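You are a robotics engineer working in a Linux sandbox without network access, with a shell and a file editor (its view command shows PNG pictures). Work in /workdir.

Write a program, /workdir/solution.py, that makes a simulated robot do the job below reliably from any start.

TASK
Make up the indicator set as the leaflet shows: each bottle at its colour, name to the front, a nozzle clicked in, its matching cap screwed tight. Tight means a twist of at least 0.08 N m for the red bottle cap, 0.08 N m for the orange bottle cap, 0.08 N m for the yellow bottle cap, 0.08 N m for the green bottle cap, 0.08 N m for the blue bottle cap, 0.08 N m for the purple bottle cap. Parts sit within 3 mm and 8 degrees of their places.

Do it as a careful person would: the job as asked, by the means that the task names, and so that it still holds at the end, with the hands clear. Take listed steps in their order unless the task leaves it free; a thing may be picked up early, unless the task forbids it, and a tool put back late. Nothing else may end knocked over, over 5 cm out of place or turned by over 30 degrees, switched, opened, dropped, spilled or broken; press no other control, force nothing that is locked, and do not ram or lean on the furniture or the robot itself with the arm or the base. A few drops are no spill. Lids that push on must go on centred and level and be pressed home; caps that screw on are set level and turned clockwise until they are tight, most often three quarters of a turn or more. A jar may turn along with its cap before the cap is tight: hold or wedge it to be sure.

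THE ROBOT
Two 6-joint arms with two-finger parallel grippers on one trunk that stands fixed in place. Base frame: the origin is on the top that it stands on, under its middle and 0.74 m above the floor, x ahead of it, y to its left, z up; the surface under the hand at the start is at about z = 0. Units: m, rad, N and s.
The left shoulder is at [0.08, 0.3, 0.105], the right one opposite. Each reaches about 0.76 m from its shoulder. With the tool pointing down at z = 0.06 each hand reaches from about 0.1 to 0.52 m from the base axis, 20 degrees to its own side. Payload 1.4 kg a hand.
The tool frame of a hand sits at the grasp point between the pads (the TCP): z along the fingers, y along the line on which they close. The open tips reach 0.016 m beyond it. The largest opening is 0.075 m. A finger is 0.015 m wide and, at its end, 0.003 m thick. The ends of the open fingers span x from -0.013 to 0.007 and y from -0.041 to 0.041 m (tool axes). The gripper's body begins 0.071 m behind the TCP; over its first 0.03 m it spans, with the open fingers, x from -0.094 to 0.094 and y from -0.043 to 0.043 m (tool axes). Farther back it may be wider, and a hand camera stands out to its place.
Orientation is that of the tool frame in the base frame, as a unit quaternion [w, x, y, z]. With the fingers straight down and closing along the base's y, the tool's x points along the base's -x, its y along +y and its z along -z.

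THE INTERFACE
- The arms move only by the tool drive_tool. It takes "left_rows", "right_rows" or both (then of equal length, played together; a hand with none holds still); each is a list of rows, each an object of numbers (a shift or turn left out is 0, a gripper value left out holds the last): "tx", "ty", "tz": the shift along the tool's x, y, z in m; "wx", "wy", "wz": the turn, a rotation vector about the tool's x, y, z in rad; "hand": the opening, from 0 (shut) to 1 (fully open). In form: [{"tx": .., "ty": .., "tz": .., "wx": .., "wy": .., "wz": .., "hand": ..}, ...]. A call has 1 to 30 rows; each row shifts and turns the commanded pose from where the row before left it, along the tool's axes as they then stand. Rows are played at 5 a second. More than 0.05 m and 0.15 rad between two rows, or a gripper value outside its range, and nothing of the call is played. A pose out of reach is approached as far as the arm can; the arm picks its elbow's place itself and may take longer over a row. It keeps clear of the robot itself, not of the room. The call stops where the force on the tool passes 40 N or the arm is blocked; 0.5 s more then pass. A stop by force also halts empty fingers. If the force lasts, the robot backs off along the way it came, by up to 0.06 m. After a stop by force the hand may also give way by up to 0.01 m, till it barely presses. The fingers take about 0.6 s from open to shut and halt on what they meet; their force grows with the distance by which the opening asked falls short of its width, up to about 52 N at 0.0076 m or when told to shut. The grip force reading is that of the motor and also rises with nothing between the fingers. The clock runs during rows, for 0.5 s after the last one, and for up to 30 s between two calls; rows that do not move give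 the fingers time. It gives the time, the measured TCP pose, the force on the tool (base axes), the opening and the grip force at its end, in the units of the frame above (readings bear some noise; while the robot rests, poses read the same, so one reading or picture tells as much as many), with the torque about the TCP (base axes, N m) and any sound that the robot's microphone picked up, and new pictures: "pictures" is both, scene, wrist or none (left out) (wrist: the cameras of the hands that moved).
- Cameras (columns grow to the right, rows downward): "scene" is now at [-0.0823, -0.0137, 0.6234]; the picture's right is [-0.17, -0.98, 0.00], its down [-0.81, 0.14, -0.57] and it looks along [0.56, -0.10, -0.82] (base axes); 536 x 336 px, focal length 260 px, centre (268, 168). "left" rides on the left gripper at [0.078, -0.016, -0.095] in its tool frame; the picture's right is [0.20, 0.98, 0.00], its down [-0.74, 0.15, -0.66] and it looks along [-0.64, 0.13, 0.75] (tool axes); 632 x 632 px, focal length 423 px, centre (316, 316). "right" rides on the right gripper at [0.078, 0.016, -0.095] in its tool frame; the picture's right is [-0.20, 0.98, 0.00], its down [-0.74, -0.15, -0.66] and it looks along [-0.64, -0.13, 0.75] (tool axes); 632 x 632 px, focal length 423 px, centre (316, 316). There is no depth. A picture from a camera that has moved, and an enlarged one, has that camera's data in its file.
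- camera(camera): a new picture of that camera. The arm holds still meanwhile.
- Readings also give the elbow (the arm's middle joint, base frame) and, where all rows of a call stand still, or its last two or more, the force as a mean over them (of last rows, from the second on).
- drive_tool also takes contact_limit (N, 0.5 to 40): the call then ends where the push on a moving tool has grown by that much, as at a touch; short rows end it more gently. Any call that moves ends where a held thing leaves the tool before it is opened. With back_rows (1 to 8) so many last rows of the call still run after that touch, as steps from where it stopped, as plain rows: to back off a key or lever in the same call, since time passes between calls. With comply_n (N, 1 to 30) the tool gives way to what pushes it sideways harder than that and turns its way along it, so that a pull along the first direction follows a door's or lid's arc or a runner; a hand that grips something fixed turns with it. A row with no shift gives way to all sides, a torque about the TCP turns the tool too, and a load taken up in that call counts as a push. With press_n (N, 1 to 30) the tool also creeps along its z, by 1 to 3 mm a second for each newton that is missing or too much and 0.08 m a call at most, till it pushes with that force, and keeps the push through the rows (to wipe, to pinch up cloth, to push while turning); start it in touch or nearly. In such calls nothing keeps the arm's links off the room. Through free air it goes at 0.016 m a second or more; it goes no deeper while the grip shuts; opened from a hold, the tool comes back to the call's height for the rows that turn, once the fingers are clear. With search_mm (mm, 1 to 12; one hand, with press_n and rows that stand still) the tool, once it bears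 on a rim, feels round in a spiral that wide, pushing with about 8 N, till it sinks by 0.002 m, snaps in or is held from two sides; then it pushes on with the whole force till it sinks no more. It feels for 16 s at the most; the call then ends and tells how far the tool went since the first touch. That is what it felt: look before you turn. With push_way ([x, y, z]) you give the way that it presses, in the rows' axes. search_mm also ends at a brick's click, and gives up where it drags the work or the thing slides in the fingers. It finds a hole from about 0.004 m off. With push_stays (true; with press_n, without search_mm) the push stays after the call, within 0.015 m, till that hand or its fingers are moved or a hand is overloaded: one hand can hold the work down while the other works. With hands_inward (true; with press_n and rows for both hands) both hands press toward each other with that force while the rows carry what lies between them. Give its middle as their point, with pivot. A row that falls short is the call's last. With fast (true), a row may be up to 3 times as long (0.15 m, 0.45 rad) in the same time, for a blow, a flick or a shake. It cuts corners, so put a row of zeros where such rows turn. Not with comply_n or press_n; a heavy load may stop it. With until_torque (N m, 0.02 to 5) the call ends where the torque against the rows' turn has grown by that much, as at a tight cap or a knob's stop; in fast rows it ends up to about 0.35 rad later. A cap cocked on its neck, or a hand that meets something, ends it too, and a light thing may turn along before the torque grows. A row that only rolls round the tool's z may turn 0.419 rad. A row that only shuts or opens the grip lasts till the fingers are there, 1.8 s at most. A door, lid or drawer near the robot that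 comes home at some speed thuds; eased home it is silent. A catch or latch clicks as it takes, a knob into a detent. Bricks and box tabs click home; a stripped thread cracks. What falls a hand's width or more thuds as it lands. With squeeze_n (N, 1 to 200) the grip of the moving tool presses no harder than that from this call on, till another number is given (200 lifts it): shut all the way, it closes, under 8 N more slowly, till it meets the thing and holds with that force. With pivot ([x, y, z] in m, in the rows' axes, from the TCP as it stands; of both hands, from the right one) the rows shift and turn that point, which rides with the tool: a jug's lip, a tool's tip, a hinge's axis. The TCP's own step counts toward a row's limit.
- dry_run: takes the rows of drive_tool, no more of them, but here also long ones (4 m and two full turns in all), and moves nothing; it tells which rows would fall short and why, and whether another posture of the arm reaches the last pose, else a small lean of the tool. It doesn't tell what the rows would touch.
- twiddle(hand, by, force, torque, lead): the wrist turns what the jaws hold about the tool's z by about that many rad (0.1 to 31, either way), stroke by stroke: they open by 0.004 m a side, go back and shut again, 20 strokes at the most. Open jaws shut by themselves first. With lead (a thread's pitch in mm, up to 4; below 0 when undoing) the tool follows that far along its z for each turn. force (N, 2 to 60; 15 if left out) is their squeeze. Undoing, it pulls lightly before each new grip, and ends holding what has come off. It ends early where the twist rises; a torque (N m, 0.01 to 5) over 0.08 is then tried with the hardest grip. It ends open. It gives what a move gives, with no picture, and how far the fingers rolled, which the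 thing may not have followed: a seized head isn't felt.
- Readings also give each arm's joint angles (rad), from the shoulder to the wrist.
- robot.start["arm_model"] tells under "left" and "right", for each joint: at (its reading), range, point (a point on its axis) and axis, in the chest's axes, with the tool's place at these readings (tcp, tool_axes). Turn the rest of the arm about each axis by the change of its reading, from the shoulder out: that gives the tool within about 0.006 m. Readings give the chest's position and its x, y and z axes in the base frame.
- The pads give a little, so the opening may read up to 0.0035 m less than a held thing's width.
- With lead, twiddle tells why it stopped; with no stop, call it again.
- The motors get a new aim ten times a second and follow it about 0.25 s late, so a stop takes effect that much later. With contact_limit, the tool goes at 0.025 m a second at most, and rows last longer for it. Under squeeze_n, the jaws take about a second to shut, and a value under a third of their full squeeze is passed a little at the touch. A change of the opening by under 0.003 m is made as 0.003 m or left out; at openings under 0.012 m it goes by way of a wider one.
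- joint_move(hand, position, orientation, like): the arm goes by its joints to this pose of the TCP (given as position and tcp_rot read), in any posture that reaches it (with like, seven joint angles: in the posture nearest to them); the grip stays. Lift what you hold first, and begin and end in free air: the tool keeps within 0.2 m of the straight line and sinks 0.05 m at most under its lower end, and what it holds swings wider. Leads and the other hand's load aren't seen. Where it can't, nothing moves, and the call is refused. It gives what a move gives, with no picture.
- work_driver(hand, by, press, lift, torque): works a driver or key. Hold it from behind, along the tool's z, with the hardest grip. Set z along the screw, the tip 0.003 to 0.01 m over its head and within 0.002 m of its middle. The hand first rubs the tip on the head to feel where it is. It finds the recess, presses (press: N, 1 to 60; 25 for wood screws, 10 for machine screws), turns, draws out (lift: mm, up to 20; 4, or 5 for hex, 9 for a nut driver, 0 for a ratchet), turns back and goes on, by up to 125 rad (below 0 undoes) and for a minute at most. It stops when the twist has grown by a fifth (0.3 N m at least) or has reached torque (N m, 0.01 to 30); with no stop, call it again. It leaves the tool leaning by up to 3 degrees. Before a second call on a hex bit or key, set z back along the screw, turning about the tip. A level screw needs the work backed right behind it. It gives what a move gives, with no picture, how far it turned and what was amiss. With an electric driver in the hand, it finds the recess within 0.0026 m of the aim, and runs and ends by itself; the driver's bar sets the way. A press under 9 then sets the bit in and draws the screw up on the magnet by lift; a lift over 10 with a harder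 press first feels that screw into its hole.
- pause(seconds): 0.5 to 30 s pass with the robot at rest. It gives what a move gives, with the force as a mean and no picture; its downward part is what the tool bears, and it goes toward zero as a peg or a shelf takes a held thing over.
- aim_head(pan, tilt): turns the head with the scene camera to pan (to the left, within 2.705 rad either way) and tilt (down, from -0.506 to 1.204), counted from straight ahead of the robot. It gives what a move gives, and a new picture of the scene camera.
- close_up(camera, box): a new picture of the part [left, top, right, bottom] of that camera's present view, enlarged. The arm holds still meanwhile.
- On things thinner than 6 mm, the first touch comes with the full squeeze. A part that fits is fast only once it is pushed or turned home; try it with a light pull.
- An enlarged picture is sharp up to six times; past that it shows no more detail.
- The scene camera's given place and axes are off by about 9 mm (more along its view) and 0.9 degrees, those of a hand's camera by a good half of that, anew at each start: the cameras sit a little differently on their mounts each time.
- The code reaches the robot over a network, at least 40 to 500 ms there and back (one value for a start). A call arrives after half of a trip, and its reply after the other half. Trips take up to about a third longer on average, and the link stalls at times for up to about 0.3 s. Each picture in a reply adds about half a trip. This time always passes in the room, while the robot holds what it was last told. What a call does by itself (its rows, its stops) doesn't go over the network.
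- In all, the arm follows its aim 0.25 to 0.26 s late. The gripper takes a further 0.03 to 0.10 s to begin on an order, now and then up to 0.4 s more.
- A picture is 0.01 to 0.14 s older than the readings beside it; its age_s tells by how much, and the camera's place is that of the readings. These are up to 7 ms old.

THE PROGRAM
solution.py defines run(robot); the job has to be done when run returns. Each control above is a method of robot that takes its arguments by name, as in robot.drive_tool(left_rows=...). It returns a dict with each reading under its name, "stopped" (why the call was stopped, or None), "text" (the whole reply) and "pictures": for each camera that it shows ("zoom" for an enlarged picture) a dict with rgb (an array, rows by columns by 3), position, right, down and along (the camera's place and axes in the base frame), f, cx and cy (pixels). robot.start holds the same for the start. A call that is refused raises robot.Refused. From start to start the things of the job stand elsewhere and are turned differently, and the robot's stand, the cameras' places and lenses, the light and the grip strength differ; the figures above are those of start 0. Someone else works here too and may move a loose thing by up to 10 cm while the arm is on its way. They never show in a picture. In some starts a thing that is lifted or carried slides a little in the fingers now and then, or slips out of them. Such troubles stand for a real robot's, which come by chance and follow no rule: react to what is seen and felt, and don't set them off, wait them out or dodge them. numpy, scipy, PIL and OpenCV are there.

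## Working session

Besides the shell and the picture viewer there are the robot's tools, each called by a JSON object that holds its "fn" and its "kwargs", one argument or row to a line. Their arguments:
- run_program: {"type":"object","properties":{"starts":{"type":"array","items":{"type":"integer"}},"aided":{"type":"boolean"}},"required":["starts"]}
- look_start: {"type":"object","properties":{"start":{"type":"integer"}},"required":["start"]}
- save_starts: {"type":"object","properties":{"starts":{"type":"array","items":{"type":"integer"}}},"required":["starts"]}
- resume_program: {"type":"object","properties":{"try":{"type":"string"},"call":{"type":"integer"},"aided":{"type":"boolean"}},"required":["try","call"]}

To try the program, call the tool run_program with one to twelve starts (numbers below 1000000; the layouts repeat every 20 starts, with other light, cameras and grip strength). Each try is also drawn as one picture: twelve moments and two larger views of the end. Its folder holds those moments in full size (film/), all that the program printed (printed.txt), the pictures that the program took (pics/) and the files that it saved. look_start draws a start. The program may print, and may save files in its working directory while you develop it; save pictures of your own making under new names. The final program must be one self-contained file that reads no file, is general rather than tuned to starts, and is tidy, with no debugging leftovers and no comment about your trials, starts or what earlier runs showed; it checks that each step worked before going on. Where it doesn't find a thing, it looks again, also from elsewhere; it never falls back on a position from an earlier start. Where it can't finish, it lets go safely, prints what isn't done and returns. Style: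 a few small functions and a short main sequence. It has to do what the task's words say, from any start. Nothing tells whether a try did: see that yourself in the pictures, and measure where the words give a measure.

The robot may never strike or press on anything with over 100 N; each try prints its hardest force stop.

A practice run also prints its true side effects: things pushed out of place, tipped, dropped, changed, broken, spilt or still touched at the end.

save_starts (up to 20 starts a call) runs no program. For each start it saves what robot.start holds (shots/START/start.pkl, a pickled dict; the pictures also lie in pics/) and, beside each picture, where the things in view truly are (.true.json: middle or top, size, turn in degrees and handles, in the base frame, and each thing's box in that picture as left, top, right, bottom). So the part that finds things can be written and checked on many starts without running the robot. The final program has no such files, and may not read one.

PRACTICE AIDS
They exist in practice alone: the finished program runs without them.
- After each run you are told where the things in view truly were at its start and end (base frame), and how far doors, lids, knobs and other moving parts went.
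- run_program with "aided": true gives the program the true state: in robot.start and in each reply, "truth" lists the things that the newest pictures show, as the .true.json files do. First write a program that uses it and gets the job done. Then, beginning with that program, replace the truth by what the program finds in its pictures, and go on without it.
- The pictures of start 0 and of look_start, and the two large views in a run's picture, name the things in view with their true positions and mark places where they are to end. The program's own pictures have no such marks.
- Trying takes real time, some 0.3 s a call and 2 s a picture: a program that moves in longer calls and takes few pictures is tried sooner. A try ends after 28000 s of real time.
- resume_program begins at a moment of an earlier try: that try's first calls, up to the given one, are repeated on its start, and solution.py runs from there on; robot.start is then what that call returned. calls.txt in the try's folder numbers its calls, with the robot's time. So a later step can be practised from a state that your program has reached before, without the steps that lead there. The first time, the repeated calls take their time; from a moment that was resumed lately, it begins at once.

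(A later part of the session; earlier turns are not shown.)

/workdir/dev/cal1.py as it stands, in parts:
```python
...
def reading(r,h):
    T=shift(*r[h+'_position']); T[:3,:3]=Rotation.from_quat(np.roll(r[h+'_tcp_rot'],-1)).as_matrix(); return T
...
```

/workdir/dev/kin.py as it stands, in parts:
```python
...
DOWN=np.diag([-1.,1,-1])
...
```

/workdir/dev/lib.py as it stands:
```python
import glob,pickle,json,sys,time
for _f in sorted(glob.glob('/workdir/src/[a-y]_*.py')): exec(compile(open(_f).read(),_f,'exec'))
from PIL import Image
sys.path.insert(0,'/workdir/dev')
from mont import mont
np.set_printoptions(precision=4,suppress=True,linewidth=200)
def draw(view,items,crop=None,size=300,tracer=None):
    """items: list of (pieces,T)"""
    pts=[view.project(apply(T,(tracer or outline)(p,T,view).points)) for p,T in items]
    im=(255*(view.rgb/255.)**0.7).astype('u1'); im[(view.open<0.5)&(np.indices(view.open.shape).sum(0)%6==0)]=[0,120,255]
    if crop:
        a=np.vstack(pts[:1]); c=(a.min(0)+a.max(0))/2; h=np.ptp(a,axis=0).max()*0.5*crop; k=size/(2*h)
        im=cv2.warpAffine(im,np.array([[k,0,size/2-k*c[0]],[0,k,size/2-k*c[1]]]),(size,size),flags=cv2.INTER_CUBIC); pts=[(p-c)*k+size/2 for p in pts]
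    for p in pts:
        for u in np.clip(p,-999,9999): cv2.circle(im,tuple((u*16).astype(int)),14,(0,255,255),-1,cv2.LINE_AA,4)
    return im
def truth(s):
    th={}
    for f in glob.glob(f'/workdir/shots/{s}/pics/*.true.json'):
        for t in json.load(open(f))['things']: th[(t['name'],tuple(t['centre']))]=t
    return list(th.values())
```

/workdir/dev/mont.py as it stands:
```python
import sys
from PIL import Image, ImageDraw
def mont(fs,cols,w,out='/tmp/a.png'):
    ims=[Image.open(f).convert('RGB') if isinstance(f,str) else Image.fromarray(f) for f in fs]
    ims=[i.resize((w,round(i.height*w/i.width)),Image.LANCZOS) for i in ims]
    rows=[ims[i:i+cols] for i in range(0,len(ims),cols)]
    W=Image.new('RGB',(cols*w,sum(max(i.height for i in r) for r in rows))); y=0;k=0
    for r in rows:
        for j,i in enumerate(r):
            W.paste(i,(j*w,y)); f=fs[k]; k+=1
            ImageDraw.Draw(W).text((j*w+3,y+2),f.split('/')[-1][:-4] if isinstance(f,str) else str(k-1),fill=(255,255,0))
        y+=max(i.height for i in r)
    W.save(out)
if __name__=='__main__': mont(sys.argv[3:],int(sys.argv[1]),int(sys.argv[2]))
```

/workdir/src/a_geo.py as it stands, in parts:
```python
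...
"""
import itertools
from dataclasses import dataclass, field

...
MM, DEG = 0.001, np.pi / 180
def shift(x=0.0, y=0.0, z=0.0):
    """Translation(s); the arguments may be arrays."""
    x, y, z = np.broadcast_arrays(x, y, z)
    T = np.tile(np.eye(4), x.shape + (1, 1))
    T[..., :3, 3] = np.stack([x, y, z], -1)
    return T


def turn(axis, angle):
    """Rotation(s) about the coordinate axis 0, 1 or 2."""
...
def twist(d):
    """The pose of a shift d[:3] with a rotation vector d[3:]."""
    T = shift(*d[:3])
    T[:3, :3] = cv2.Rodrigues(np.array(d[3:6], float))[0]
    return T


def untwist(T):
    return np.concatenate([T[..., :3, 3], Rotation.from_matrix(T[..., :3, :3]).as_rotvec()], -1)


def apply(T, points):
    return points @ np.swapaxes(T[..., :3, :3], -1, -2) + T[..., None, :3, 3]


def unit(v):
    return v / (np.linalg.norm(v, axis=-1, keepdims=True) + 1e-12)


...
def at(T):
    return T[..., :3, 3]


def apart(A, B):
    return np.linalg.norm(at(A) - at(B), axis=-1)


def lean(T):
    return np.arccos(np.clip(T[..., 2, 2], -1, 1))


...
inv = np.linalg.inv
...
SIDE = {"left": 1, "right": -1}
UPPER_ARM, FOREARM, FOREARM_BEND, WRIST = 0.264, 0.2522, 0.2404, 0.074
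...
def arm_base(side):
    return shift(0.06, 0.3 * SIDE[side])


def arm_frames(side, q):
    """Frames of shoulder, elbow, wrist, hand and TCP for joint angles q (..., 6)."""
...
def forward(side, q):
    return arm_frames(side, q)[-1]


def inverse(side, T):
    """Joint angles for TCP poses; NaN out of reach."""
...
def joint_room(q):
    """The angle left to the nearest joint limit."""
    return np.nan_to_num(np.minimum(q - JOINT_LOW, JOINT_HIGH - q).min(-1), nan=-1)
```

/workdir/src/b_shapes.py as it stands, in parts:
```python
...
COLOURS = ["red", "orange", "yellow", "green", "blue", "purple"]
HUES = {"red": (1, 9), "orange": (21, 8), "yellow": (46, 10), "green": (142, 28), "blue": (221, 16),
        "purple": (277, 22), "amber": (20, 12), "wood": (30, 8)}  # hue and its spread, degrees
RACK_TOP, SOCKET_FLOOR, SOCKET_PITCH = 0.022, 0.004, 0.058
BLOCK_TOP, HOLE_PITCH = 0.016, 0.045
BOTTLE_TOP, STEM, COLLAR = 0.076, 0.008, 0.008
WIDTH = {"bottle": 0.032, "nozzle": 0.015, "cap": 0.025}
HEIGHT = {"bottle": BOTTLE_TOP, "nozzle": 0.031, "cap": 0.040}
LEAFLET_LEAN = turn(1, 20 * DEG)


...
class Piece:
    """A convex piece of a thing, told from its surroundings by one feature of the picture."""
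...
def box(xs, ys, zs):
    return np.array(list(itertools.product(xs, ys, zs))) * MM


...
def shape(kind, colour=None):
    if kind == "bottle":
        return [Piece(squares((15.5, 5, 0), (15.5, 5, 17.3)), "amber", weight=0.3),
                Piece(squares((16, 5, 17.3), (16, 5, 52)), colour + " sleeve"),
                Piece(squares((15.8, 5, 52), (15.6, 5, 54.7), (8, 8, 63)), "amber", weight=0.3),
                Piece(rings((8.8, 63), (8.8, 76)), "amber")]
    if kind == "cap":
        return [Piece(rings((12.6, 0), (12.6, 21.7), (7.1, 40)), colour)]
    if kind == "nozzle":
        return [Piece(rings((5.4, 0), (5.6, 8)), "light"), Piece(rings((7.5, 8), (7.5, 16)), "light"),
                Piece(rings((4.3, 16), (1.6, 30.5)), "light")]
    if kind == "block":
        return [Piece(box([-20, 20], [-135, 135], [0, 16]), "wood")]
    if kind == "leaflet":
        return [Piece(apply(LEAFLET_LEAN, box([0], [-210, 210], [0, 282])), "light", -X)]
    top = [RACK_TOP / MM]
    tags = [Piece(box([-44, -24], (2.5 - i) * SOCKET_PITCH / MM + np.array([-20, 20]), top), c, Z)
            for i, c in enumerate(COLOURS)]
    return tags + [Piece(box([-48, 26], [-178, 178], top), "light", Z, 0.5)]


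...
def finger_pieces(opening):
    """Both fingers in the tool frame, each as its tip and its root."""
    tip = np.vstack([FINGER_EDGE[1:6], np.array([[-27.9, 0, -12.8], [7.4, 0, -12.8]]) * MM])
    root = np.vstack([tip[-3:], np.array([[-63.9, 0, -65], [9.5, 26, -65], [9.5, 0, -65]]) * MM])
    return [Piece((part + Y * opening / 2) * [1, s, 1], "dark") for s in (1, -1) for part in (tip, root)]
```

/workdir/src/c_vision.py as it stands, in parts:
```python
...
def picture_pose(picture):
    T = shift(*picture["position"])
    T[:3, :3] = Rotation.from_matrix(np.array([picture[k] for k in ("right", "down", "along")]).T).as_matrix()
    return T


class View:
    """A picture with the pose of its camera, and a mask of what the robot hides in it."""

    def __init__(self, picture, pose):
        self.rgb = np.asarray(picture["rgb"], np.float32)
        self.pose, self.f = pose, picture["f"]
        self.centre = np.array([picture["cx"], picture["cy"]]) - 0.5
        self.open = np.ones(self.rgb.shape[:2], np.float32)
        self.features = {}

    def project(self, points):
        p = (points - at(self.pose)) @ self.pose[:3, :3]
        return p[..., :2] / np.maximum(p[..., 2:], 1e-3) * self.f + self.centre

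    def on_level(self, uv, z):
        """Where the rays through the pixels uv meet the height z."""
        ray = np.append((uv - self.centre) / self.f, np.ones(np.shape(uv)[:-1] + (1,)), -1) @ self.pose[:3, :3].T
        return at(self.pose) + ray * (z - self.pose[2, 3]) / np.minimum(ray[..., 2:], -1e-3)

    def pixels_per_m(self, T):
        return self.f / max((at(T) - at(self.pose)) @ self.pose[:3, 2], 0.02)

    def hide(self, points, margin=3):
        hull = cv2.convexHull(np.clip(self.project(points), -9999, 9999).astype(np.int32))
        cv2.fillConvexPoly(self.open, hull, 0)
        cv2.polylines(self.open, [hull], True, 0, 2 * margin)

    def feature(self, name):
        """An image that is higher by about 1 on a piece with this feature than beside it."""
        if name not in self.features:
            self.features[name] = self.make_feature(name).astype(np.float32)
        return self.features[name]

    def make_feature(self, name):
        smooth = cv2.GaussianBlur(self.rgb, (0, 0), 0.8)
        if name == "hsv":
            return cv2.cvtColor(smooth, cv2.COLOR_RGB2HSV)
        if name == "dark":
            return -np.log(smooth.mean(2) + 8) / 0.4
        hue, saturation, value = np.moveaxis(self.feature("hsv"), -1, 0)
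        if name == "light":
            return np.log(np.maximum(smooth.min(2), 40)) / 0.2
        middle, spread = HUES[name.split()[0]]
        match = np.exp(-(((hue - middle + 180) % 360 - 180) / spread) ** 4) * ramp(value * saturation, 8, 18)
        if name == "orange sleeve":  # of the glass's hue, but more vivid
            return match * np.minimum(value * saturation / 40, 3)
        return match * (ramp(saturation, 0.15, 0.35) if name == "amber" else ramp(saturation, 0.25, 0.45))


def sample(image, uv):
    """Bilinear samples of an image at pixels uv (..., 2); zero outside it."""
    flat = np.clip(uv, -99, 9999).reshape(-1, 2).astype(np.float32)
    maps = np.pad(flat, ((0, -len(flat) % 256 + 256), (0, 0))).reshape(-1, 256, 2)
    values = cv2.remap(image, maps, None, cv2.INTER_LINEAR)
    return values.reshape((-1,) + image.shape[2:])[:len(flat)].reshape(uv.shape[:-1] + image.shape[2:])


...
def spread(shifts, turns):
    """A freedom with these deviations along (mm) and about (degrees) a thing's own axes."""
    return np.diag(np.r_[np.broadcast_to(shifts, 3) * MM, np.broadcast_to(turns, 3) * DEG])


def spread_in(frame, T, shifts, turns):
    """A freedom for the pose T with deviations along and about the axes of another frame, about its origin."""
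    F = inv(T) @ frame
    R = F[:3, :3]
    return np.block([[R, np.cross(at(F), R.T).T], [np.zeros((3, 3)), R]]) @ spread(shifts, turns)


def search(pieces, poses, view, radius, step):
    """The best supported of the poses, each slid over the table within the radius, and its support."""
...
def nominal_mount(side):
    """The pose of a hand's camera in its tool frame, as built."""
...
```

```bash
cd /workdir/dev; cat > scene2.py <<'E'
from lib import *
V=[]
for s,pose,R in pickle.load(open('/tmp/racks.pkl','rb')):
    st=pickle.load(open(f'/workdir/shots/{s}/start.pkl','rb')); v=View(st['pictures']['scene'],pose)
    v.features['paper']=cv2.morphologyEx(v.feature('light'),cv2.MORPH_CLOSE,np.ones((9,9)))
    V.append((s,v,R,{t['name']:t for t in truth(s)}))
for ft in ('light','paper'):
  for ln,L in [(27,297),(25,297),(22,297),(20,297)]:
    sh=[Piece(apply(turn(1,ln*DEG),box([0],[-210,210],[0,L])),ft,-X)]; out=[]
    for s,v,R,th in V:
        if 'leaflet' not in th: continue
        t=th['leaflet']
        T,sc=search(sh,[shift(0.44,y)@turn(2,a*DEG) for a in range(-20,21,4) for y in (-0.22,0.02)],v,0.13,0.008)
        f=fit(sh,T,[v],spread([10,10,2],[0,0.3,3]),10*MM); out.append([sc,f.score,*(at(f.pose@shift(0.0965))-t['centre'])[:2]*1000])
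    print(ft,ln,L,np.median(out,0).round(2),np.min(out,0).round(2),np.array(out)[:,2].round())
E
python3 scene2.py
```

```text
light 27 297 [ 0.74  0.76 11.4  -1.46] [  0.61   0.59  -3.45 -18.43] [11. -3. 15. 15.  3. -3. 27. 17.  6. 25. 20.  8.  9. 12. 16. 11. 12.  3.]
light 25 297 [ 0.74  0.75 12.48 -2.28] [  0.63   0.67  -2.03 -18.24] [25. -2. 16. 15.  3.  6. 12. 18.  8. 24. 24.  8. 11. 13. 17. 11. 14.  4.]
light 22 297 [ 0.7   0.72 17.52 -0.69] [  0.61   0.59  -6.89 -18.52] [23. -7. 21.  7.  9. 18. 33. 19. 17. 20. 35.  8. 13. 14. 18. 11. 21. 17.]
light 20 297 [ 0.68  0.7  20.2   0.16] [  0.57   0.54   4.78 -18.74] [24.  5. 40.  6.  9. 21. 37. 20. 18. 22. 34.  8. 16. 15. 21. 11. 23. 21.]
paper 27 297 [ 0.82  0.79 10.09 -1.54] [  0.66   0.67 -15.08 -18.94] [ 11. -15.  14.  16.   3.  -1.  11.   9.   6.  25.  19.   8.  -3.   0.  16.  11.  15.   3.]
paper 25 297 [ 0.79  0.76  9.38 -2.34] [  0.66   0.66 -15.22 -18.28] [ 11. -15.  15.  15.   3.   5.  12.  10.   7.   9.  22.   8.  -3.   0.  17.  11.  15.   5.]
paper 22 297 [ 0.75  0.73 15.13 -2.28] [  0.62   0.63 -15.1  -20.89] [ 29. -15.  16.  23.  -1.  13.  22.  16.  17.  20.  35.   8.   5.   0.  18.  11.  15.   6.]
paper 20 297 [ 0.71  0.72 16.89 -0.04] [  0.61   0.53  -3.35 -20.22] [24. -3. 40. 24. -3. 13. 36. 22. 19. 23. 34.  8.  7. 14. 12. 11. 23. 15.]
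```

```bash
cd /workdir/dev; ls /tmp/D5.pkl && python3 cal2.py | tail -8; cat > /tmp/t.py <<'E'
import pickle
L=pickle.load(open('/workdir/runs/006_start5/log.pkl','rb'))
print(sorted({(round(e['state']['left_gripper_width'],4),round(e['state']['left_grip_force'],1)) for e in L}))
print(L[5]['reply']['text'][:1500]); print(L[5]['reply'].keys())
E
python3 /tmp/t.py; grep -n "hand" exp3.py | head
```

```text
/tmp/D5.pkl
+dir left [0.29 0.47 0.57 0.28 0.21 0.18] off [ 0.5 -1.3  0.1 -0.2  1.9  1.8] base [-8.6 -3.7  0.6]
     flex [ 0.     0.055  0.02   0.05   0.037 -0.   ] lash [ 0.   -0.03  0.    0.07  0.18  0.  ] dir [ 0.13 -0.01  0.    0.    0.03 -0.02] tool [ 0.   0.   0.   0.   0.   0.  -1.2]
+dir right [0.23 0.39 0.46 0.15 0.21 0.12] off [ 0.3 -0.3 -0.3  1.3  1.5  4.6] base [-2.4 -5.7  1.3]
     flex [ 0.     0.015  0.043  0.023 -0.002 -0.   ] lash [-0.   -0.01 -0.01  0.22  0.18 -0.  ] dir [ 0.14 -0.02  0.02  0.01  0.04  0.04] tool [ 0.   0.   0.   0.   0.   0.  -1.7]
+tool left [0.32 0.41 0.53 0.19 0.22 0.15] off [ 0.7 -0.6  0.2 -0.2  2.1  1.9] base [-9.3 -3.8  1.2]
     flex [ 0.     0.037  0.007  0.048  0.041 -0.   ] lash [ 0.   -0.01  0.    0.08  0.12  0.  ] dir [ 0.14 -0.02 -0.01 -0.01  0.06 -0.03] tool [ 0.1 -0.3 -0.4 -1.1 -0.3  0.2 -0.5]
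+tool right [0.18 0.33 0.38 0.15 0.16 0.11] off [ 0.3 -0.7  0.2  1.1  1.5  4.5] base [-2.  -5.5  1.4]
     flex [0.    0.026 0.035 0.035 0.004 0.   ] lash [ 0.   -0.01  0.    0.17  0.18  0.  ] dir [0.14 0.02 0.05 0.03 0.03 0.03] tool [-0.1  0.3 -0.4  0.   0.8  0.3 -1.5]
[(0.0, 42.2), (0.0149, 0.1), (0.0319, 0.1), (0.053, 0.1), (0.075, 0.0), (0.075, 0.1), (0.075, 0.2)]
taken
dict_keys(['stopped', 'text', 'taken', 'truth', 'pictures'])
13:            R.call('drive_tool',**{h+'_rows':[{'hand':w}]*4}); R.call('camera',camera=h)
14:        R.call('drive_tool',**{h+'_rows':[{'hand':1}]*2})
```

```bash
cd /workdir/src; python3 - <<'E'
import re
s=open('b_shapes.py').read()
s=s.replace('''LEAFLET_LEAN = turn(1, 20 * DEG)
''','''LEAFLET_LEAN = turn(1, 26 * DEG)
''')
s=s.replace('''[Piece(apply(LEAFLET_LEAN, box([0], [-210, 210], [0, 282])), "light", -X)]''','''[Piece(box([0], [-210, 210], [0, 297]), "paper", -X)]''')
open('b_shapes.py','w').write(s)
s=open('c_vision.py').read()
s=s.replace('''        middle, spread = HUES''','''        if name == "paper":
            return cv2.morphologyEx(self.feature("light"), cv2.MORPH_CLOSE, np.ones((9, 9)))
        middle, spread = HUES''')
s=s.replace('''    def hide(self, points, margin=3):
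        hull = cv2.convexHull(np.clip(self.project(points), -9999, 9999).astype(np.int32))
        cv2.fillConvexPoly(self.open, hull, 0)
        cv2.polylines(self.open, [hull], True, 0, 2 * margin)
''','''    def without(self, bodies, margin=2):
        """This view with convex bodies, each given by its corners, masked out."""
        view = copy.copy(self)
        view.open = self.open.copy()
        for corners in bodies:
            ahead = corners[(corners - at(self.pose)) @ self.pose[:3, 2] > 0.02]
            if len(ahead):
                hull = cv2.convexHull(self.project(ahead).astype(np.int32))
                cv2.fillConvexPoly(view.open, hull, 0)
                cv2.polylines(view.open, [hull], True, 0, 2 * margin)
        return view
''')
s=s.replace("and a mask of what the robot hides in it","and a mask of what is open to view in it")
open('c_vision.py','w').write(s)
s=open('a_geo.py').read()
s=s.replace("import itertools\n","import copy\nimport itertools\n")
open('a_geo.py','w').write(s)
E
cat > d_room.py <<'E'


# ---------------------------------------------------------------- the room that things and arms take

# Upright prisms as x range, y range, z range and corner radius in mm. The tops that the fingers work on
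# lie a little low. The rack is screwed to the middle of its bench, so it also carries the bench's bounds.
PRISMS = {"bottle": [(-16, 16, -16, 16, 0, 58, 5), (-9, 9, -9, 9, 0, 70, 9)],
          "nozzle": [(-8, 8, -8, 8, 0, 16, 8), (-4, 4, -4, 4, 0, 31, 4)],
          "cap": [(-13, 13, -13, 13, 0, 40, 13)],
          "block": [(-20, 20, -135, 135, 0, 11, 0)],
          "leaflet": [(-12, 150, -220, 220, -100, 305, 0)],
          "rack": [(-48, 26, -190, 190, 0, 21, 0), (-999, 999, 585, 999, 0, 999, 0),
                   (-999, 999, -999, -640, 0, 999, 0), (450, 999, -999, 999, 0, 999, 0)],
          "pole": [(-55, 55, -55, 55, 0, 700, 55)],
          "arm foot": [(-50, 50, -50, 50, 0, 140, 50)],
          "parked arm": [(-60, 340, -80, 80, 125, 500, 50)]}
PART_BALLS = {"bottle": [(0, 0, 17, 19), (0, 0, 42, 20), (0, 0, 67, 11)],
              "nozzle": [(0, 0, 5, 5), (0, 0, 12, 8), (0, 0, 26, 4)],
              "cap": [(0, 0, 12, 13), (0, 0, 30, 10)]}
FINGER_BALLS = np.array([(x, r, z, r) for z, r, low, n in [(14.7, 1.3, -5, 2), (5, 2, -13, 3), (-6, 3, -20, 3),
                                                           (-18, 4.5, -27, 4), (-32, 7.5, -34, 4), (-52, 12, -43, 3)]
                         for x in np.linspace(low, 6 - z / 20 - r, n)]) * MM
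BODY_BALLS = np.array([(x, y, -86, 19) for x in (-80, -50, -20, 5) for y in (-33, 0, 33)]
                      + [(40, 0, -118, 25), (-44, 0, -130, 42), (-44, 0, -170, 42)]) * MM


def balls_at(T, balls):
    """Balls (n, 4) as centre and radius, moved to the poses T."""
    centres = apply(T, balls[:, :3])
    return np.concatenate([centres, np.broadcast_to(balls[:, 3:], centres.shape[:-1] + (1,))], -1)


def hand_balls(side, opening):
    fingers = FINGER_BALLS + [0, opening / 2, 0, 0]
    camera = [0.083, -0.016 * SIDE[side], -0.103, 0.033]
    return np.vstack([fingers, fingers * [1, -1, 1, 1], BODY_BALLS, camera])


def link_balls(shoulder, elbow, wrist):
    upper = [(0, 0, z, 0.045) for z in (0.14, 0.2)] + [(0, 0, UPPER_ARM, 0.06)]
    fore = [(0, 0, z, 0.042) for z in (0.08, 0.14, 0.2)]
    return np.concatenate([balls_at(shoulder, np.array(upper)), balls_at(elbow, np.array(fore)),
                           balls_at(wrist, np.array([(0, 0, 0, 0.045), (0, 0, 0.04, 0.042)]))], -2)


def clearance(balls, obstacles, enough=0.05):
    """The least gap between each set of balls (..., n, 4) and the obstacles, given as kind and pose."""
    flat = balls.reshape(-1, 4)
    gaps = np.minimum(flat[:, 2] - flat[:, 3] + 3 * MM, enough)
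    low, high = (np.ascontiguousarray((flat[:, :3] + s * (flat[:, 3:] + enough)).T) for s in (-1, 1))
    for kind, pose in obstacles:
        for prism in PRISMS[kind]:
            ends = apply(pose, box(prism[0:2], prism[2:4], prism[4:6]))
            near = np.flatnonzero(((low < ends.max(0)[:, None]) & (high > ends.min(0)[:, None])).all(0))
            bounds, corner = np.reshape(prism[:6], (3, 2)) * MM, prism[6] * MM
            out = abs(apply(inv(pose), flat[near, :3]) - bounds.mean(1)) - np.ptp(bounds, axis=1) / 2
            aside = np.linalg.norm(np.maximum(out[:, :2] + corner, 0), axis=1) - corner
            gap = np.hypot(np.maximum(aside, 0), np.maximum(out[:, 2], 0)) - flat[near, 3]
            gaps[near] = np.minimum(gaps[near], gap)
    return gaps.reshape(balls.shape[:-1]).min(-1)
E
cd ../dev; cat > /tmp/t.py <<'E'
import sys; sys.path.insert(0,'/workdir/dev')
from lib import *
for q in ([0,0.0,1.3,1.45,0,0],[0,0.1,1.25,1.4,0,0],[0,-0.1,1.3,1.4,0,0],[0,0.1,1.5,1.45,0,0],[0,-0.1,1.6,1.48,0,0],[0,0,1.55,1.48,0,0]):
    T=forward('left',np.array(q)); print(q,at(T)-[0.06,0.3,0],180-lean(T)/DEG)
print(FINGER_BALLS*1000)
E
python3 /tmp/t.py
```

```text
[0, 0.0, 1.3, 1.45, 0, 0] [0.291  0.     0.2535] 22.436606339023626
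[0, 0.1, 1.25, 1.4, 0, 0] [0.3233 0.     0.241 ] 22.436606339023626
[0, -0.1, 1.3, 1.4, 0, 0] [0.2864 0.     0.2838] 31.03097326598595
[0, 0.1, 1.5, 1.45, 0, 0] [0.2711 0.     0.1772] 5.2478724850988385
[0, -0.1, 1.6, 1.48, 0, 0] [0.229  0.     0.2007] 9.258577051014669
[0, 0, 1.55, 1.48, 0, 0] [0.2467 0.     0.1904] 6.393788075360504
[[ -5.       1.3     14.7      1.3   ]
 [  3.965    1.3     14.7      1.3   ]
 [-13.       2.       5.       2.    ]
 [ -4.625    2.       5.       2.    ]
 [  3.75     2.       5.       2.    ]
 [-20.       3.      -6.       3.    ]
 [ -8.35     3.      -6.       3.    ]
 [  3.3      3.      -6.       3.    ]
 [-27.       4.5    -18.       4.5   ]
 [-17.2      4.5    -18.       4.5   ]
 [ -7.4      4.5    -18.       4.5   ]
 [  2.4      4.5    -18.       4.5   ]
 [-34.       7.5    -32.       7.5   ]
 [-22.6333   7.5    -32.       7.5   ]
 [-11.2667   7.5    -32.       7.5   ]
 [  0.1      7.5    -32.       7.5   ]
 [-43.      12.     -52.      12.    ]
 [-23.2     12.     -52.      12.    ]
 [ -3.4     12.     -52.      12.    ]]
```

```bash
cd /workdir/src; cat > e_arm.py <<'E'


# ---------------------------------------------------------------- the arms

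class Failure(Exception):
    """A step has not worked out."""


OPEN = 0.075
PARKED = np.array([0, -0.1, 1.6, 1.45, 0, 0])
CRUISE = BOTTLE_TOP + 0.012
YAW_PLAY = 0.14 * DEG
# What the readings miss: each joint's zero, the foot's place, the joints' give per m of lever, the wrist's play.
USUAL_ERRORS = np.r_[np.zeros(9), [0.03] * 4, [0.15 * DEG] * 2]
ERROR_SPREAD = np.r_[[2.5 * DEG] * 6, 0.015, 0.015, 0.005, [0.02] * 4, [0.1 * DEG] * 2]


def sag(side, q, errors):
    """How far the arm's weight turns each joint beyond its reading."""
    *links, hand, _ = arm_frames(side, q)
    middle = at(hand @ shift(0.001, 0, 0.06))
    axes = [F[..., :3, 1] for F in links] + [(hand @ turn(2, -q[..., 5]))[..., :3, 0]]
    levers = np.stack([(np.cross(Z, middle - at(F)) * a).sum(-1) for F, a in zip(links + [hand], axes)], -1)
    angles = np.zeros(q.shape)
    angles[..., 1:5] = errors[9:13] * levers
    angles[..., 3:5] += errors[13:] * np.tanh(levers[..., 2:] / 0.003)
    return angles


def true_frames(side, q, errors):
    q = q + errors[:6]
    return [shift(*errors[6:9]) @ F for F in arm_frames(side, q + sag(side, q, errors))]


def grown(balls):
    """The corners of cubes round the balls (n, 4)."""
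    return balls[:, None, :3] + balls[:, None, 3:] * box([-1, 1], [-1, 1], [-1, 1]) / MM


class Arm:
    """One arm: where its tool truly is, what it holds, and its moves."""

    def __init__(self, bench, side):
        self.bench, self.side = bench, side
        self.errors, self.sightings, self.correction = USUAL_ERRORS, [], np.eye(4)
        self.mount = nominal_mount(side)
        self.q, self.play = np.zeros(6), 0.0
        self.load, self.hold = None, None  # the part in the fingers, and its pose in the tool frame
        self.random = np.random.default_rng(0)

    def take_readings(self, reply):
        self.reading = shift(*reply[self.side + "_position"])
        self.reading[:3, :3] = Rotation.from_quat(np.roll(reply[self.side + "_tcp_rot"], -1)).as_matrix()
        before, self.q = self.q, inverse(self.side, self.reading)
        self.play = np.clip(self.play + self.q[0] - before[0], -YAW_PLAY, YAW_PLAY)
        self.opening = reply[self.side + "_gripper_width"]
        if self.load:
            self.load.pose = self.tool @ self.hold

    @property
    def joints(self):
        return self.q - self.play * np.eye(6)[0]

    @property
    def tool(self):
        return self.correction @ true_frames(self.side, self.joints, self.errors)[-1]

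    @property
    def doubt(self):
        """How far the tool may be from where it is taken to be."""
        return max(0.045 * 0.6 ** len(self.sightings), 0.003)

    def joints_for(self, T):
        q = inverse(self.side, shift(*-self.errors[6:9]) @ T)
        return q - self.errors[:6] - sag(self.side, q, self.errors)

    def calibrate(self, tool, covariance):
        """Refit the arm's errors, now that the tool is seen to be at this pose."""
        noise = covariance + spread(0.4, 0.2) ** 2
        self.sightings.append((self.joints, tool, np.linalg.cholesky(inv(noise)).T))
        qs, tools, weights = map(np.array, zip(*self.sightings))

        def misses(x):
            model = true_frames(self.side, qs, USUAL_ERRORS + ERROR_SPREAD * x)[-1]
            return np.r_[(weights @ untwist(inv(tools) @ model)[..., None]).ravel(), x]

        x = least_squares(misses, (self.errors - USUAL_ERRORS) / ERROR_SPREAD, loss="soft_l1", f_scale=2).x
        self.errors, self.correction = USUAL_ERRORS + ERROR_SPREAD * x, np.eye(4)
        self.correction = tool @ inv(self.tool)
        if self.load:
            self.load.pose = tool @ self.hold

    def balls(self, q, opening, laden=False):
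        *links, _, tool = true_frames(self.side, q, self.errors)
        balls = [balls_at(tool, hand_balls(self.side, opening)), link_balls(*links)]
        if laden and self.load:
            balls.append(balls_at(tool @ self.hold, np.array(PART_BALLS[self.load.kind]) * MM))
        return np.concatenate(balls, -2)

    def bodies(self):
        """What this arm hides from the other cameras."""
        hand = box([-98, 105], [-55, 55], [-150, -60]), box([-60, 12], [-55, 55], [-60, 18])
        links = grown(self.balls(self.q, OPEN)[-8:])
        foot = apply(arm_base(self.side), box([-50, 50], [-50, 50], [0, 140]))
        return [apply(self.tool, part) for part in hand] + [np.vstack([foot, links[0]]), *links]

    def drive(self, poses, opening=None, **options):
        """Play the rows that take the tool, as it is read, through the poses."""
        poses = np.concatenate([[self.reading], poses])
        steps = untwist(inv(poses[:-1]) @ poses[1:]).tolist()
        rows = [dict(zip(("tx", "ty", "tz", "wx", "wy", "wz"), step)) for step in steps]
        if opening is not None:
            rows[0]["hand"] = min(opening / OPEN, 1)
        return self.bench.call("drive_tool", **{self.side + "_rows": rows}, **options)

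    def rest(self, rows=1, **options):
        return self.drive([self.reading] * rows, **options)

    def swing(self, goal, opening=None):
        """Move the joints evenly to the goal."""
        rows = np.inf
        while rows > 30:
            path = forward(self.side, np.linspace(self.q, goal, 21))
            steps = np.linalg.norm(untwist(inv(path[:-1]) @ path[1:]).reshape(-1, 2, 3), axis=2)
            rows = int(20 * (steps / [0.04, 0.14]).max()) + 1
            reply = self.drive(forward(self.side, np.linspace(self.q, goal, rows + 1)[1:31]), opening)
            if reply["stopped"]:
                raise Failure(f"the {self.side} arm was stopped on its way: {reply['stopped']}")

    def reading_for(self, T):
        q = self.q + self.joints_for(T) - self.joints_for(self.tool)
        if joint_room(q) < -0.02:
            raise Failure(f"the {self.side} arm cannot reach that far")
        return forward(self.side, q)

    def slide(self, T, speed=0.1, **options):
        """Move the tool straight to the true pose T."""
        d = untwist(inv(self.reading) @ self.reading_for(T))
        rows = min(int(max(np.linalg.norm(d[:3]) / (0.2 * speed), np.linalg.norm(d[3:]) / 0.1)) + 1, 30)
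        return self.drive([self.reading @ twist(d * (k + 1) / rows) for k in range(rows)], **options)

    def settle(self, T, tolerance):
        """Bring the tool to T against the joints' friction."""
        for _ in range(7):
            miss = untwist(inv(self.tool) @ T)
            if np.linalg.norm(miss[:3]) < tolerance and np.linalg.norm(miss[3:]) < 1.2 * DEG:
                return
            self.slide(T)

    def is_clear(self, route, opening, obstacles, margin):
        """Whether a route of postures keeps its distance, and stays above bottle height away from its ends."""
        path = np.vstack([np.linspace(a, b, int(abs(b - a).max() / 0.04) + 2) for a, b in zip(route, route[1:])])
        balls = self.balls(path, opening, laden=True)
        lowest, place = (balls[..., 2] - balls[..., 3]).min(1), balls[:, 0, :2]
        floor = np.min([lowest[i] - 0.008 + 0.7 * np.linalg.norm(place - place[i], axis=1) for i in (0, -1)], 0)
        if (lowest < np.minimum(floor, CRUISE)).any():
            return False
        gaps = clearance(balls, obstacles)
        return gaps.min() > min(margin, gaps[0] - MM, gaps[-1] - MM)

    def routes(self, goal, count=500):
        """Routes to the goal by way of higher postures, the shortest first."""
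        ends = np.array([self.q, goal])
        high = np.where([1, 0, 0, 0, 0, 1], ends, PARKED + [0, 0, -0.25, 0, 0, 0])
        high = high + (high[::-1] - high) * self.random.uniform(0, 1, (count, 2, 6)) ** 3
        vias = ends + (high - ends) * self.random.uniform(0, 1, (count, 2, 1)) ** 1.5
        vias = np.clip(vias + self.random.normal(0, 0.05, vias.shape), JOINT_LOW + 0.05, JOINT_HIGH - 0.05)
        routes = [ends] + [np.insert(ends, 1, via if k % 3 == 2 else via[k % 3], 0) for k, via in enumerate(vias)]
        return sorted(routes, key=lambda r: np.linalg.norm(np.diff(r, axis=0), axis=1).sum() + 0.3 * len(r))

    def travel(self, goal, opening=None):
        """Go to the posture goal through free air, once the other arm is parked."""
        for other in self.bench.arms:
            if other is not self and goal is not PARKED:
                other.park()
        obstacles, width = self.bench.obstacles(self), max(self.opening, opening or 0)
        for route in self.routes(goal):
            if self.is_clear(route, width, obstacles, 0.01 + self.doubt):
                self.correction = np.eye(4)
                for posture in route[1:]:
                    self.swing(posture, opening)
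                return
        raise Failure(f"there is no clear way for the {self.side} arm")

    def park(self):
        if abs(self.q - PARKED).max() > 0.1:
            self.travel(PARKED)

    def effort(self, tools, opening, obstacles, margin):
        """How awkward each of the tool poses is; infinite out of reach or within the margin of anything."""
        cost = np.full(tools.shape[:-2], np.inf)
        slant = np.pi - lean(tools)
        possible = slant < 80 * DEG
        q = self.joints_for(tools[possible])
        room, gaps = joint_room(q), np.zeros(len(q))
        gaps[room > 0.04] = clearance(self.balls(q[room > 0.04], opening), obstacles, margin + 0.012)
        terms = slant[possible] + 3 * np.maximum(0.2 - room, 0) + 0.1 * abs(q[:, 5]) + 0.4 * q[:, 1] \
            + 60 * (margin + 0.012 - gaps)
        cost[possible] = np.where(gaps > margin, terms, np.inf)
        return cost

    def look(self):
        """A view from this hand's camera; where it shows the rack, the arm is calibrated on it."""
        picture = self.rest(pictures="wrist")["pictures"][self.side]
        hidden = [apply(self.tool, piece.corners) for piece in finger_pieces(self.opening)]
        hidden += [body for arm in self.bench.arms if arm is not self for body in arm.bodies()]
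        view = View(picture, self.tool @ self.mount).without(hidden, 4)
        self.bench.sight_rack(self, view)
        view.pose = self.tool @ self.mount
        return view

    def viewpoints(self, point, distances=(0.22, 0.26, 0.3)):
        """Tool poses from which the camera sees the point past the fingers, with their costs."""
        bearing, slant, distance = np.reshape(np.meshgrid(np.arange(24) * 15 * DEG, np.arange(-1, 4) * 10 * DEG,
                                                          distances), (3, -1))
        aimed = at(self.mount) + distance[:, None] * [-np.sin(28 * DEG), 0, np.cos(28 * DEG)]
        tools = shift(*point) @ turn(2, bearing) @ turn(1, -slant) @ DOWN @ shift(*-aimed.T)
        cost = self.effort(tools, OPEN, self.bench.obstacles(self), 0.012 + self.doubt)
        return tools, np.where(at(tools)[:, 2] > CRUISE + 0.025 + self.doubt, cost, np.inf)
E
cat > f_bench.py <<'E'


# ---------------------------------------------------------------- the bench and the things on it

@dataclass(eq=False)
class Thing:
    kind: str
    colour: str = None
    pose: np.ndarray = None  # None while its place is not known
    sharpness: float = 0.0  # pixels per m in the picture that gave the pose
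    placed: bool = False  # at its place in the set
    given_up: bool = False
    faces: np.ndarray = field(default_factory=lambda: np.zeros(4))  # the evidence for a bottle's name on each

    def __str__(self):
        return " ".join(filter(None, (self.colour, self.kind)))

    def pieces(self, sunk=False):
        return shape(self.kind, self.colour)[sunk and self.kind in ("bottle", "nozzle"):]

    def bodies(self):
        return [apply(self.pose, piece.corners) for piece in self.pieces()]

    def middle(self, pose=None):
        return at((self.pose if pose is None else pose) @ shift(z=HEIGHT.get(self.kind, 0) / 2))


def standing(T):
    return lean(T) < 45 * DEG


def is_sunk(T):
    """Whether a part at T stands in a hole."""
    return bool(standing(T) and T[2, 3] > 2 * MM)


def lying(kind, x, y, bearing):
    """The pose of a part on its side, with its middle over (x, y)."""
    height, slope = LYING[kind]
    return shift(x, y, height) @ turn(2, bearing) @ turn(1, np.pi / 2 + slope) @ shift(z=-HEIGHT[kind] / 2)


def attitudes(kind, x, y):
    """The poses in which a thing may rest round a point of the table."""
    bearings = np.arange(0, 360, {"block": 4, "bottle": 15}.get(kind, 20)) * DEG
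    upright = shift(x, y) @ turn(2, bearings[:{"block": 45, "bottle": 6}.get(kind, 1)])
    return list(upright) + (list(lying(kind, x, y, bearings)) if kind in LYING else [])


def blobs(view, thing):
    """The points of the table over which the view shows a patch of the thing's colour."""
    if thing.kind == "nozzle":
        size = int(0.03 * view.f / view.pose[2, 3]) | 1
        mask = cv2.morphologyEx(view.feature("light"), cv2.MORPH_TOPHAT, np.ones((size, size))) > 1
    else:
        mask = view.feature(max(thing.pieces(), key=lambda piece: piece.weight).feature) > 0.5
    mask = cv2.morphologyEx((mask * view.open).astype(np.uint8), cv2.MORPH_OPEN, np.ones((3, 3)))
    _, _, stats, centres = cv2.connectedComponentsWithStats(mask)
    points = view.on_level(centres[1:], min(HEIGHT.get(thing.kind, 0.03) / 2, 0.035))
    areas = stats[1:, 4] * (np.linalg.norm(points - at(view.pose), axis=1) / view.f) ** 2
    least = {"block": 2000, "nozzle": 60}.get(thing.kind, 150) * MM ** 2
    return [points[i] for i in np.argsort(-areas) if areas[i] > least]


def read_faces(view, T):
    """For each face of a bottle at T: above 0 where the view shows the name on it, below where it shows none."""
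    label = box([-16], np.linspace(-9, 9, 7), np.linspace(28, 43, 6))
    evidence = np.zeros(4)
    for k, F in enumerate(T @ turn(2, np.arange(4) * np.pi / 2)):
        points = apply(F, label)
        facing = unit(at(view.pose) - points.mean(0)) @ -F[:3, 0]
        uv = view.project(points)
        shown = sample(view.open, uv) > 0.99
        if facing > 0.2 and shown.mean() > 0.5 and facing * view.pixels_per_m(F) > 350:
            pale = sample(view.feature("hsv"), uv[shown])[:, 1] < 0.33
            evidence[k] = np.clip((pale.mean() - 0.35) / 0.3, -1, 1) * shown.mean()
    return evidence


class Bench:
    """The robot, and what is known of the things before it."""

    def __init__(self, robot):
        self.robot = robot
        self.arms = [Arm(self, side) for side in SIDE]
        for arm in self.arms:
            arm.take_readings(robot.start)
        self.rack, self.leaflet, self.block = Thing("rack"), Thing("leaflet"), Thing("block")
        self.bottles = [Thing("bottle", colour) for colour in COLOURS]
        self.caps = [Thing("cap", colour) for colour in COLOURS]
        self.nozzles = [Thing("nozzle") for _ in COLOURS]
        self.parts = self.bottles + self.caps + self.nozzles
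        self.head_correction = np.eye(4)

    def call(self, control, **arguments):
        try:
            reply = getattr(self.robot, control)(**arguments)
        except self.robot.Refused as refusal:
            raise Failure(f"the robot refused a call: {refusal}") from refusal
        if "left_position" in reply:
            for arm in self.arms:
                arm.take_readings(reply)
        return reply

    def loose(self):
        held = [arm.load for arm in self.arms]
        return [thing for thing in [self.block] + self.parts if not thing.placed and thing not in held]

    def obstacles(self, arm, besides=None):
        things = [self.rack, self.leaflet, self.block] + self.parts
        return [(t.kind, t.pose) for t in things if t.pose is not None and t not in (besides, arm.load)] \
            + [("pole", np.eye(4))] + [("arm foot", arm_base(side)) for side in SIDE] \
            + [("parked arm", arm_base(side)) for side in SIDE if side != arm.side]

    def socket(self, i):
        return self.rack.pose @ shift(0, (2.5 - i) * SOCKET_PITCH, SOCKET_FLOOR)

    def holes(self):
        if self.block.pose is None:
            return []
        return list(self.block.pose @ shift(0, (2.5 - np.arange(6)) * HOLE_PITCH, BLOCK_TOP - STEM))

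    def on_bench(self, point):
        x, y, _ = at(inv(self.rack.pose) @ shift(*point))
        return -0.4 < x < 0.45 and abs(y) < 0.6

    def head_view(self, picture):
        view = View(picture, picture_pose(picture) @ self.head_correction)
        return view.without([body for arm in self.arms for body in arm.bodies()])

    def view_of(self, thing, T, view):
        """The view without the parts that are nearer than this thing at T."""
        far = np.inf if thing.kind not in WIDTH else np.linalg.norm(thing.middle(T) - at(view.pose))
        return view.without([body for part in self.parts if part is not thing and part.pose is not None
                             and np.linalg.norm(part.middle() - at(view.pose)) < far for body in part.bodies()])

    def sight_rack(self, arm, view):
        """Calibrate an arm on the rack, if its camera's view shows enough of it."""
        pieces, T, doubt, tool = self.rack.pieces(), self.rack.pose, arm.doubt, arm.tool
        view = self.view_of(self.rack, T, view)
        tags = view.project(apply(T, np.array([piece.corners.mean(0) for piece in pieces[:6]])))
        if sample(view.open, tags).sum() < 1.5 or view.pixels_per_m(T) < 900:
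            return
        shifts, turns = doubt / MM / 2, doubt / MM / 8
        if doubt > 0.004:
            poses = [T @ turn(2, a * turns * DEG) @ shift(z=z * doubt) for a in np.linspace(-1.5, 1.5, 7)
                     for z in (-0.4, 0, 0.4)]
            T, _ = search(pieces[:6], poses, view, doubt * 1.3, 0.004)
            T = fit(pieces[:6], T, [view], spread_in(tool, T, 8, 4), 8 * MM).pose
            shifts, turns = 8, 4
        found = fit(pieces, T, [view], spread_in(tool, T, shifts, turns), 3 * MM)
        if found.score > 0.55 and found.shown > 0.12:
            S = spread(shifts, turns)
            arm.calibrate(self.rack.pose @ inv(found.pose) @ tool, S @ inv(found.information + np.eye(6)) @ S)

    def trace(self, thing, view, poses, radius):
        """Fit a thing that rests in one of the poses, within the radius."""
        view, pieces = self.view_of(thing, poses[0], view), thing.pieces(is_sunk(poses[0]))
        step = np.clip(radius / 5, 1.5 * MM, 3 * MM if thing.kind == "nozzle" else 5 * MM)
        fits = []
        for group in ([T for T in poses if standing(T)], [T for T in poses if not standing(T)]):
            if group:
                T, _ = search(pieces, group, view, radius, step)
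                freedom = spread_in(shift(*thing.middle(T)), T, [5, 5, 0], [0, 0, 12])
                fits.append(fit(pieces, T, [view], freedom, 1.5 * step))
        return max(fits, key=lambda found: found.score)

    def note(self, thing, view, found):
        """Take over a fitted pose, unless a much sharper picture has given nearly the same."""
        sharpness = view.pixels_per_m(found.pose) * found.shown
        moved = np.inf if thing.pose is None else apart(thing.pose, found.pose)
        if moved > 0.02:
            thing.faces = np.zeros(4)
        if moved > 0.008 or sharpness > 0.7 * thing.sharpness:
            thing.pose, thing.sharpness = found.pose, sharpness
        if thing.kind == "bottle":
            faces = 0.7 * thing.faces + read_faces(self.view_of(thing, found.pose, view), found.pose)
            k = faces.argmax()
            thing.pose, thing.faces = thing.pose @ turn(2, k * np.pi / 2), np.roll(faces, -k)

    def confirm(self, thing, view):
        """Whether the view shows the thing at its place. One that plainly is not there is lost."""
        if thing.pose is None or view.pixels_per_m(thing.pose) < 700 \
                or not sample(view.open, view.project(thing.middle()[None])):
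            return False
        found = self.trace(thing, view, [thing.pose], 0.012)
        if found.score > 0.55 and found.shown > 0.4:
            self.note(thing, view, found)
            return True
        if found.score < 0.35 and found.shown > 0.75:
            thing.pose = None
        return False

    def detect(self, thing, view):
        """Look for a thing wherever the view shows nothing that is known."""
        known = [t for t in [self.rack, self.leaflet, self.block] + self.parts if t is not thing and t.pose is not None]
        spots = blobs(view.without([body for t in known for body in t.bodies()], 5), thing)
        radius = {"block": 0.05, "bottle": 0.024}.get(thing.kind, 0.012)
        places = [(attitudes(thing.kind, *spot[:2]), radius) for spot in spots if self.on_bench(spot)][:4]
        if thing.kind == "nozzle":
            places[:0] = [([T], 0.004) for T in self.holes() if all(apart(T, t.pose) > 0.012 for t in known)]
        for poses, radius in places:
            if view.pixels_per_m(poses[0]) > 700:
                found = self.trace(thing, view, poses, radius)
                if found.score > 0.65 and found.shown > 0.6:
                    thing.pose = None
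                    self.note(thing, view, found)
                    return True
        return False

    def observe(self, view):
        """Bring the loose things' places up to date. Gives those that the view shows."""
        loose = self.loose()
        seen = [thing for thing in loose if self.confirm(thing, view)]
        for thing in loose:
            if thing not in seen and (thing.pose is None or thing.kind != "nozzle"):
                if self.detect(thing, view):
                    seen.append(thing)
                elif thing.kind == "nozzle":
                    break
        return seen
E
python3 - <<'E'
s=open('b_shapes.py').read()
s=s.replace('''LEAFLET_LEAN =''','''LYING = {"bottle": (0.016, 0), "nozzle": (0.0066, 8 * DEG), "cap": (0.0126, 0)}  # the middle's height, the axis's slope
LEAFLET_LEAN =''')
open('b_shapes.py','w').write(s)
E
cd ..; python3 - <<'E'
import json,glob
for s in range(20):
    for f in glob.glob(f'/workdir/shots/{s}/pics/*scene.true.json'):
        for t in json.load(open(f))['things']:
            if t['tilt']>5: print(s,t['name'],t['centre'],t['tilt'],t['yaw'],t['foot_top_z'],end=' | ')
E
```

```text
0 purple bottle cap [0.369, -0.417, 0.013] 90 86.0 [0.0, 0.025] | 1 dropper nozzle [0.416, -0.227, 0.008] 90 -43.0 [0.0, 0.015] | 2 dropper nozzle [0.329, -0.169, 0.008] 90 -33.0 [0.0, 0.015] | 3 orange bottle cap [0.392, -0.451, 0.013] 90 121.0 [0.0, 0.025] | 3 blue bottle cap [0.303, -0.41, 0.013] 90 -173.0 [0.0, 0.025] | 4 dropper nozzle [0.399, 0.097, 0.008] 90 159.0 [0.0, 0.015] | 4 yellow bottle cap [0.279, -0.307, 0.013] 90 -129.0 [0.0, 0.025] | 4 dropper nozzle [0.396, -0.218, 0.008] 90 -40.0 [0.0, 0.015] | 5 orange bottle cap [0.496, -0.278, 0.013] 90 -120.0 [0.0, 0.025] | 5 dropper nozzle [0.41, -0.168, 0.007] 90 -123.0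 [-0.003, 0.018] | 5 purple bottle cap [0.353, -0.251, 0.013] 90 97.0 [0.0, 0.025] | Traceback (most recent call last):
  File "<stdin>", line 5, in <module>
KeyError: 'tilt'
```

```bash
cd /workdir/dev; python3 - <<'E'
from lib import *
for s in range(20):
    for t in truth(s):
        if t.get('tilt',0)>5 and 'nozzle' in t['name']: print(s,t['centre'][2],t['tilt'],t['foot_top_z'],end=' | ')
E
```

```text
1 0.008 90 [0.0, 0.015] | 2 0.008 90 [0.0, 0.015] | 4 0.008 90 [0.0, 0.015] | 4 0.008 90 [0.0, 0.015] | 5 0.007 90 [-0.003, 0.018] | 6 0.008 90 [0.0, 0.015] | 8 0.008 90 [0.0, 0.015] | 10 0.008 90 [0.0, 0.015] | 10 0.008 90 [0.0, 0.015] | 13 0.008 90 [0.0, 0.015] | 14 0.008 90 [0.0, 0.015] | 15 0.008 90 [0.0, 0.015] | 18 0.008 90 [0.0, 0.015] | 19 0.008 90 [0.0, 0.015] | 19 0.007 90 [-0.003, 0.018] | 
```

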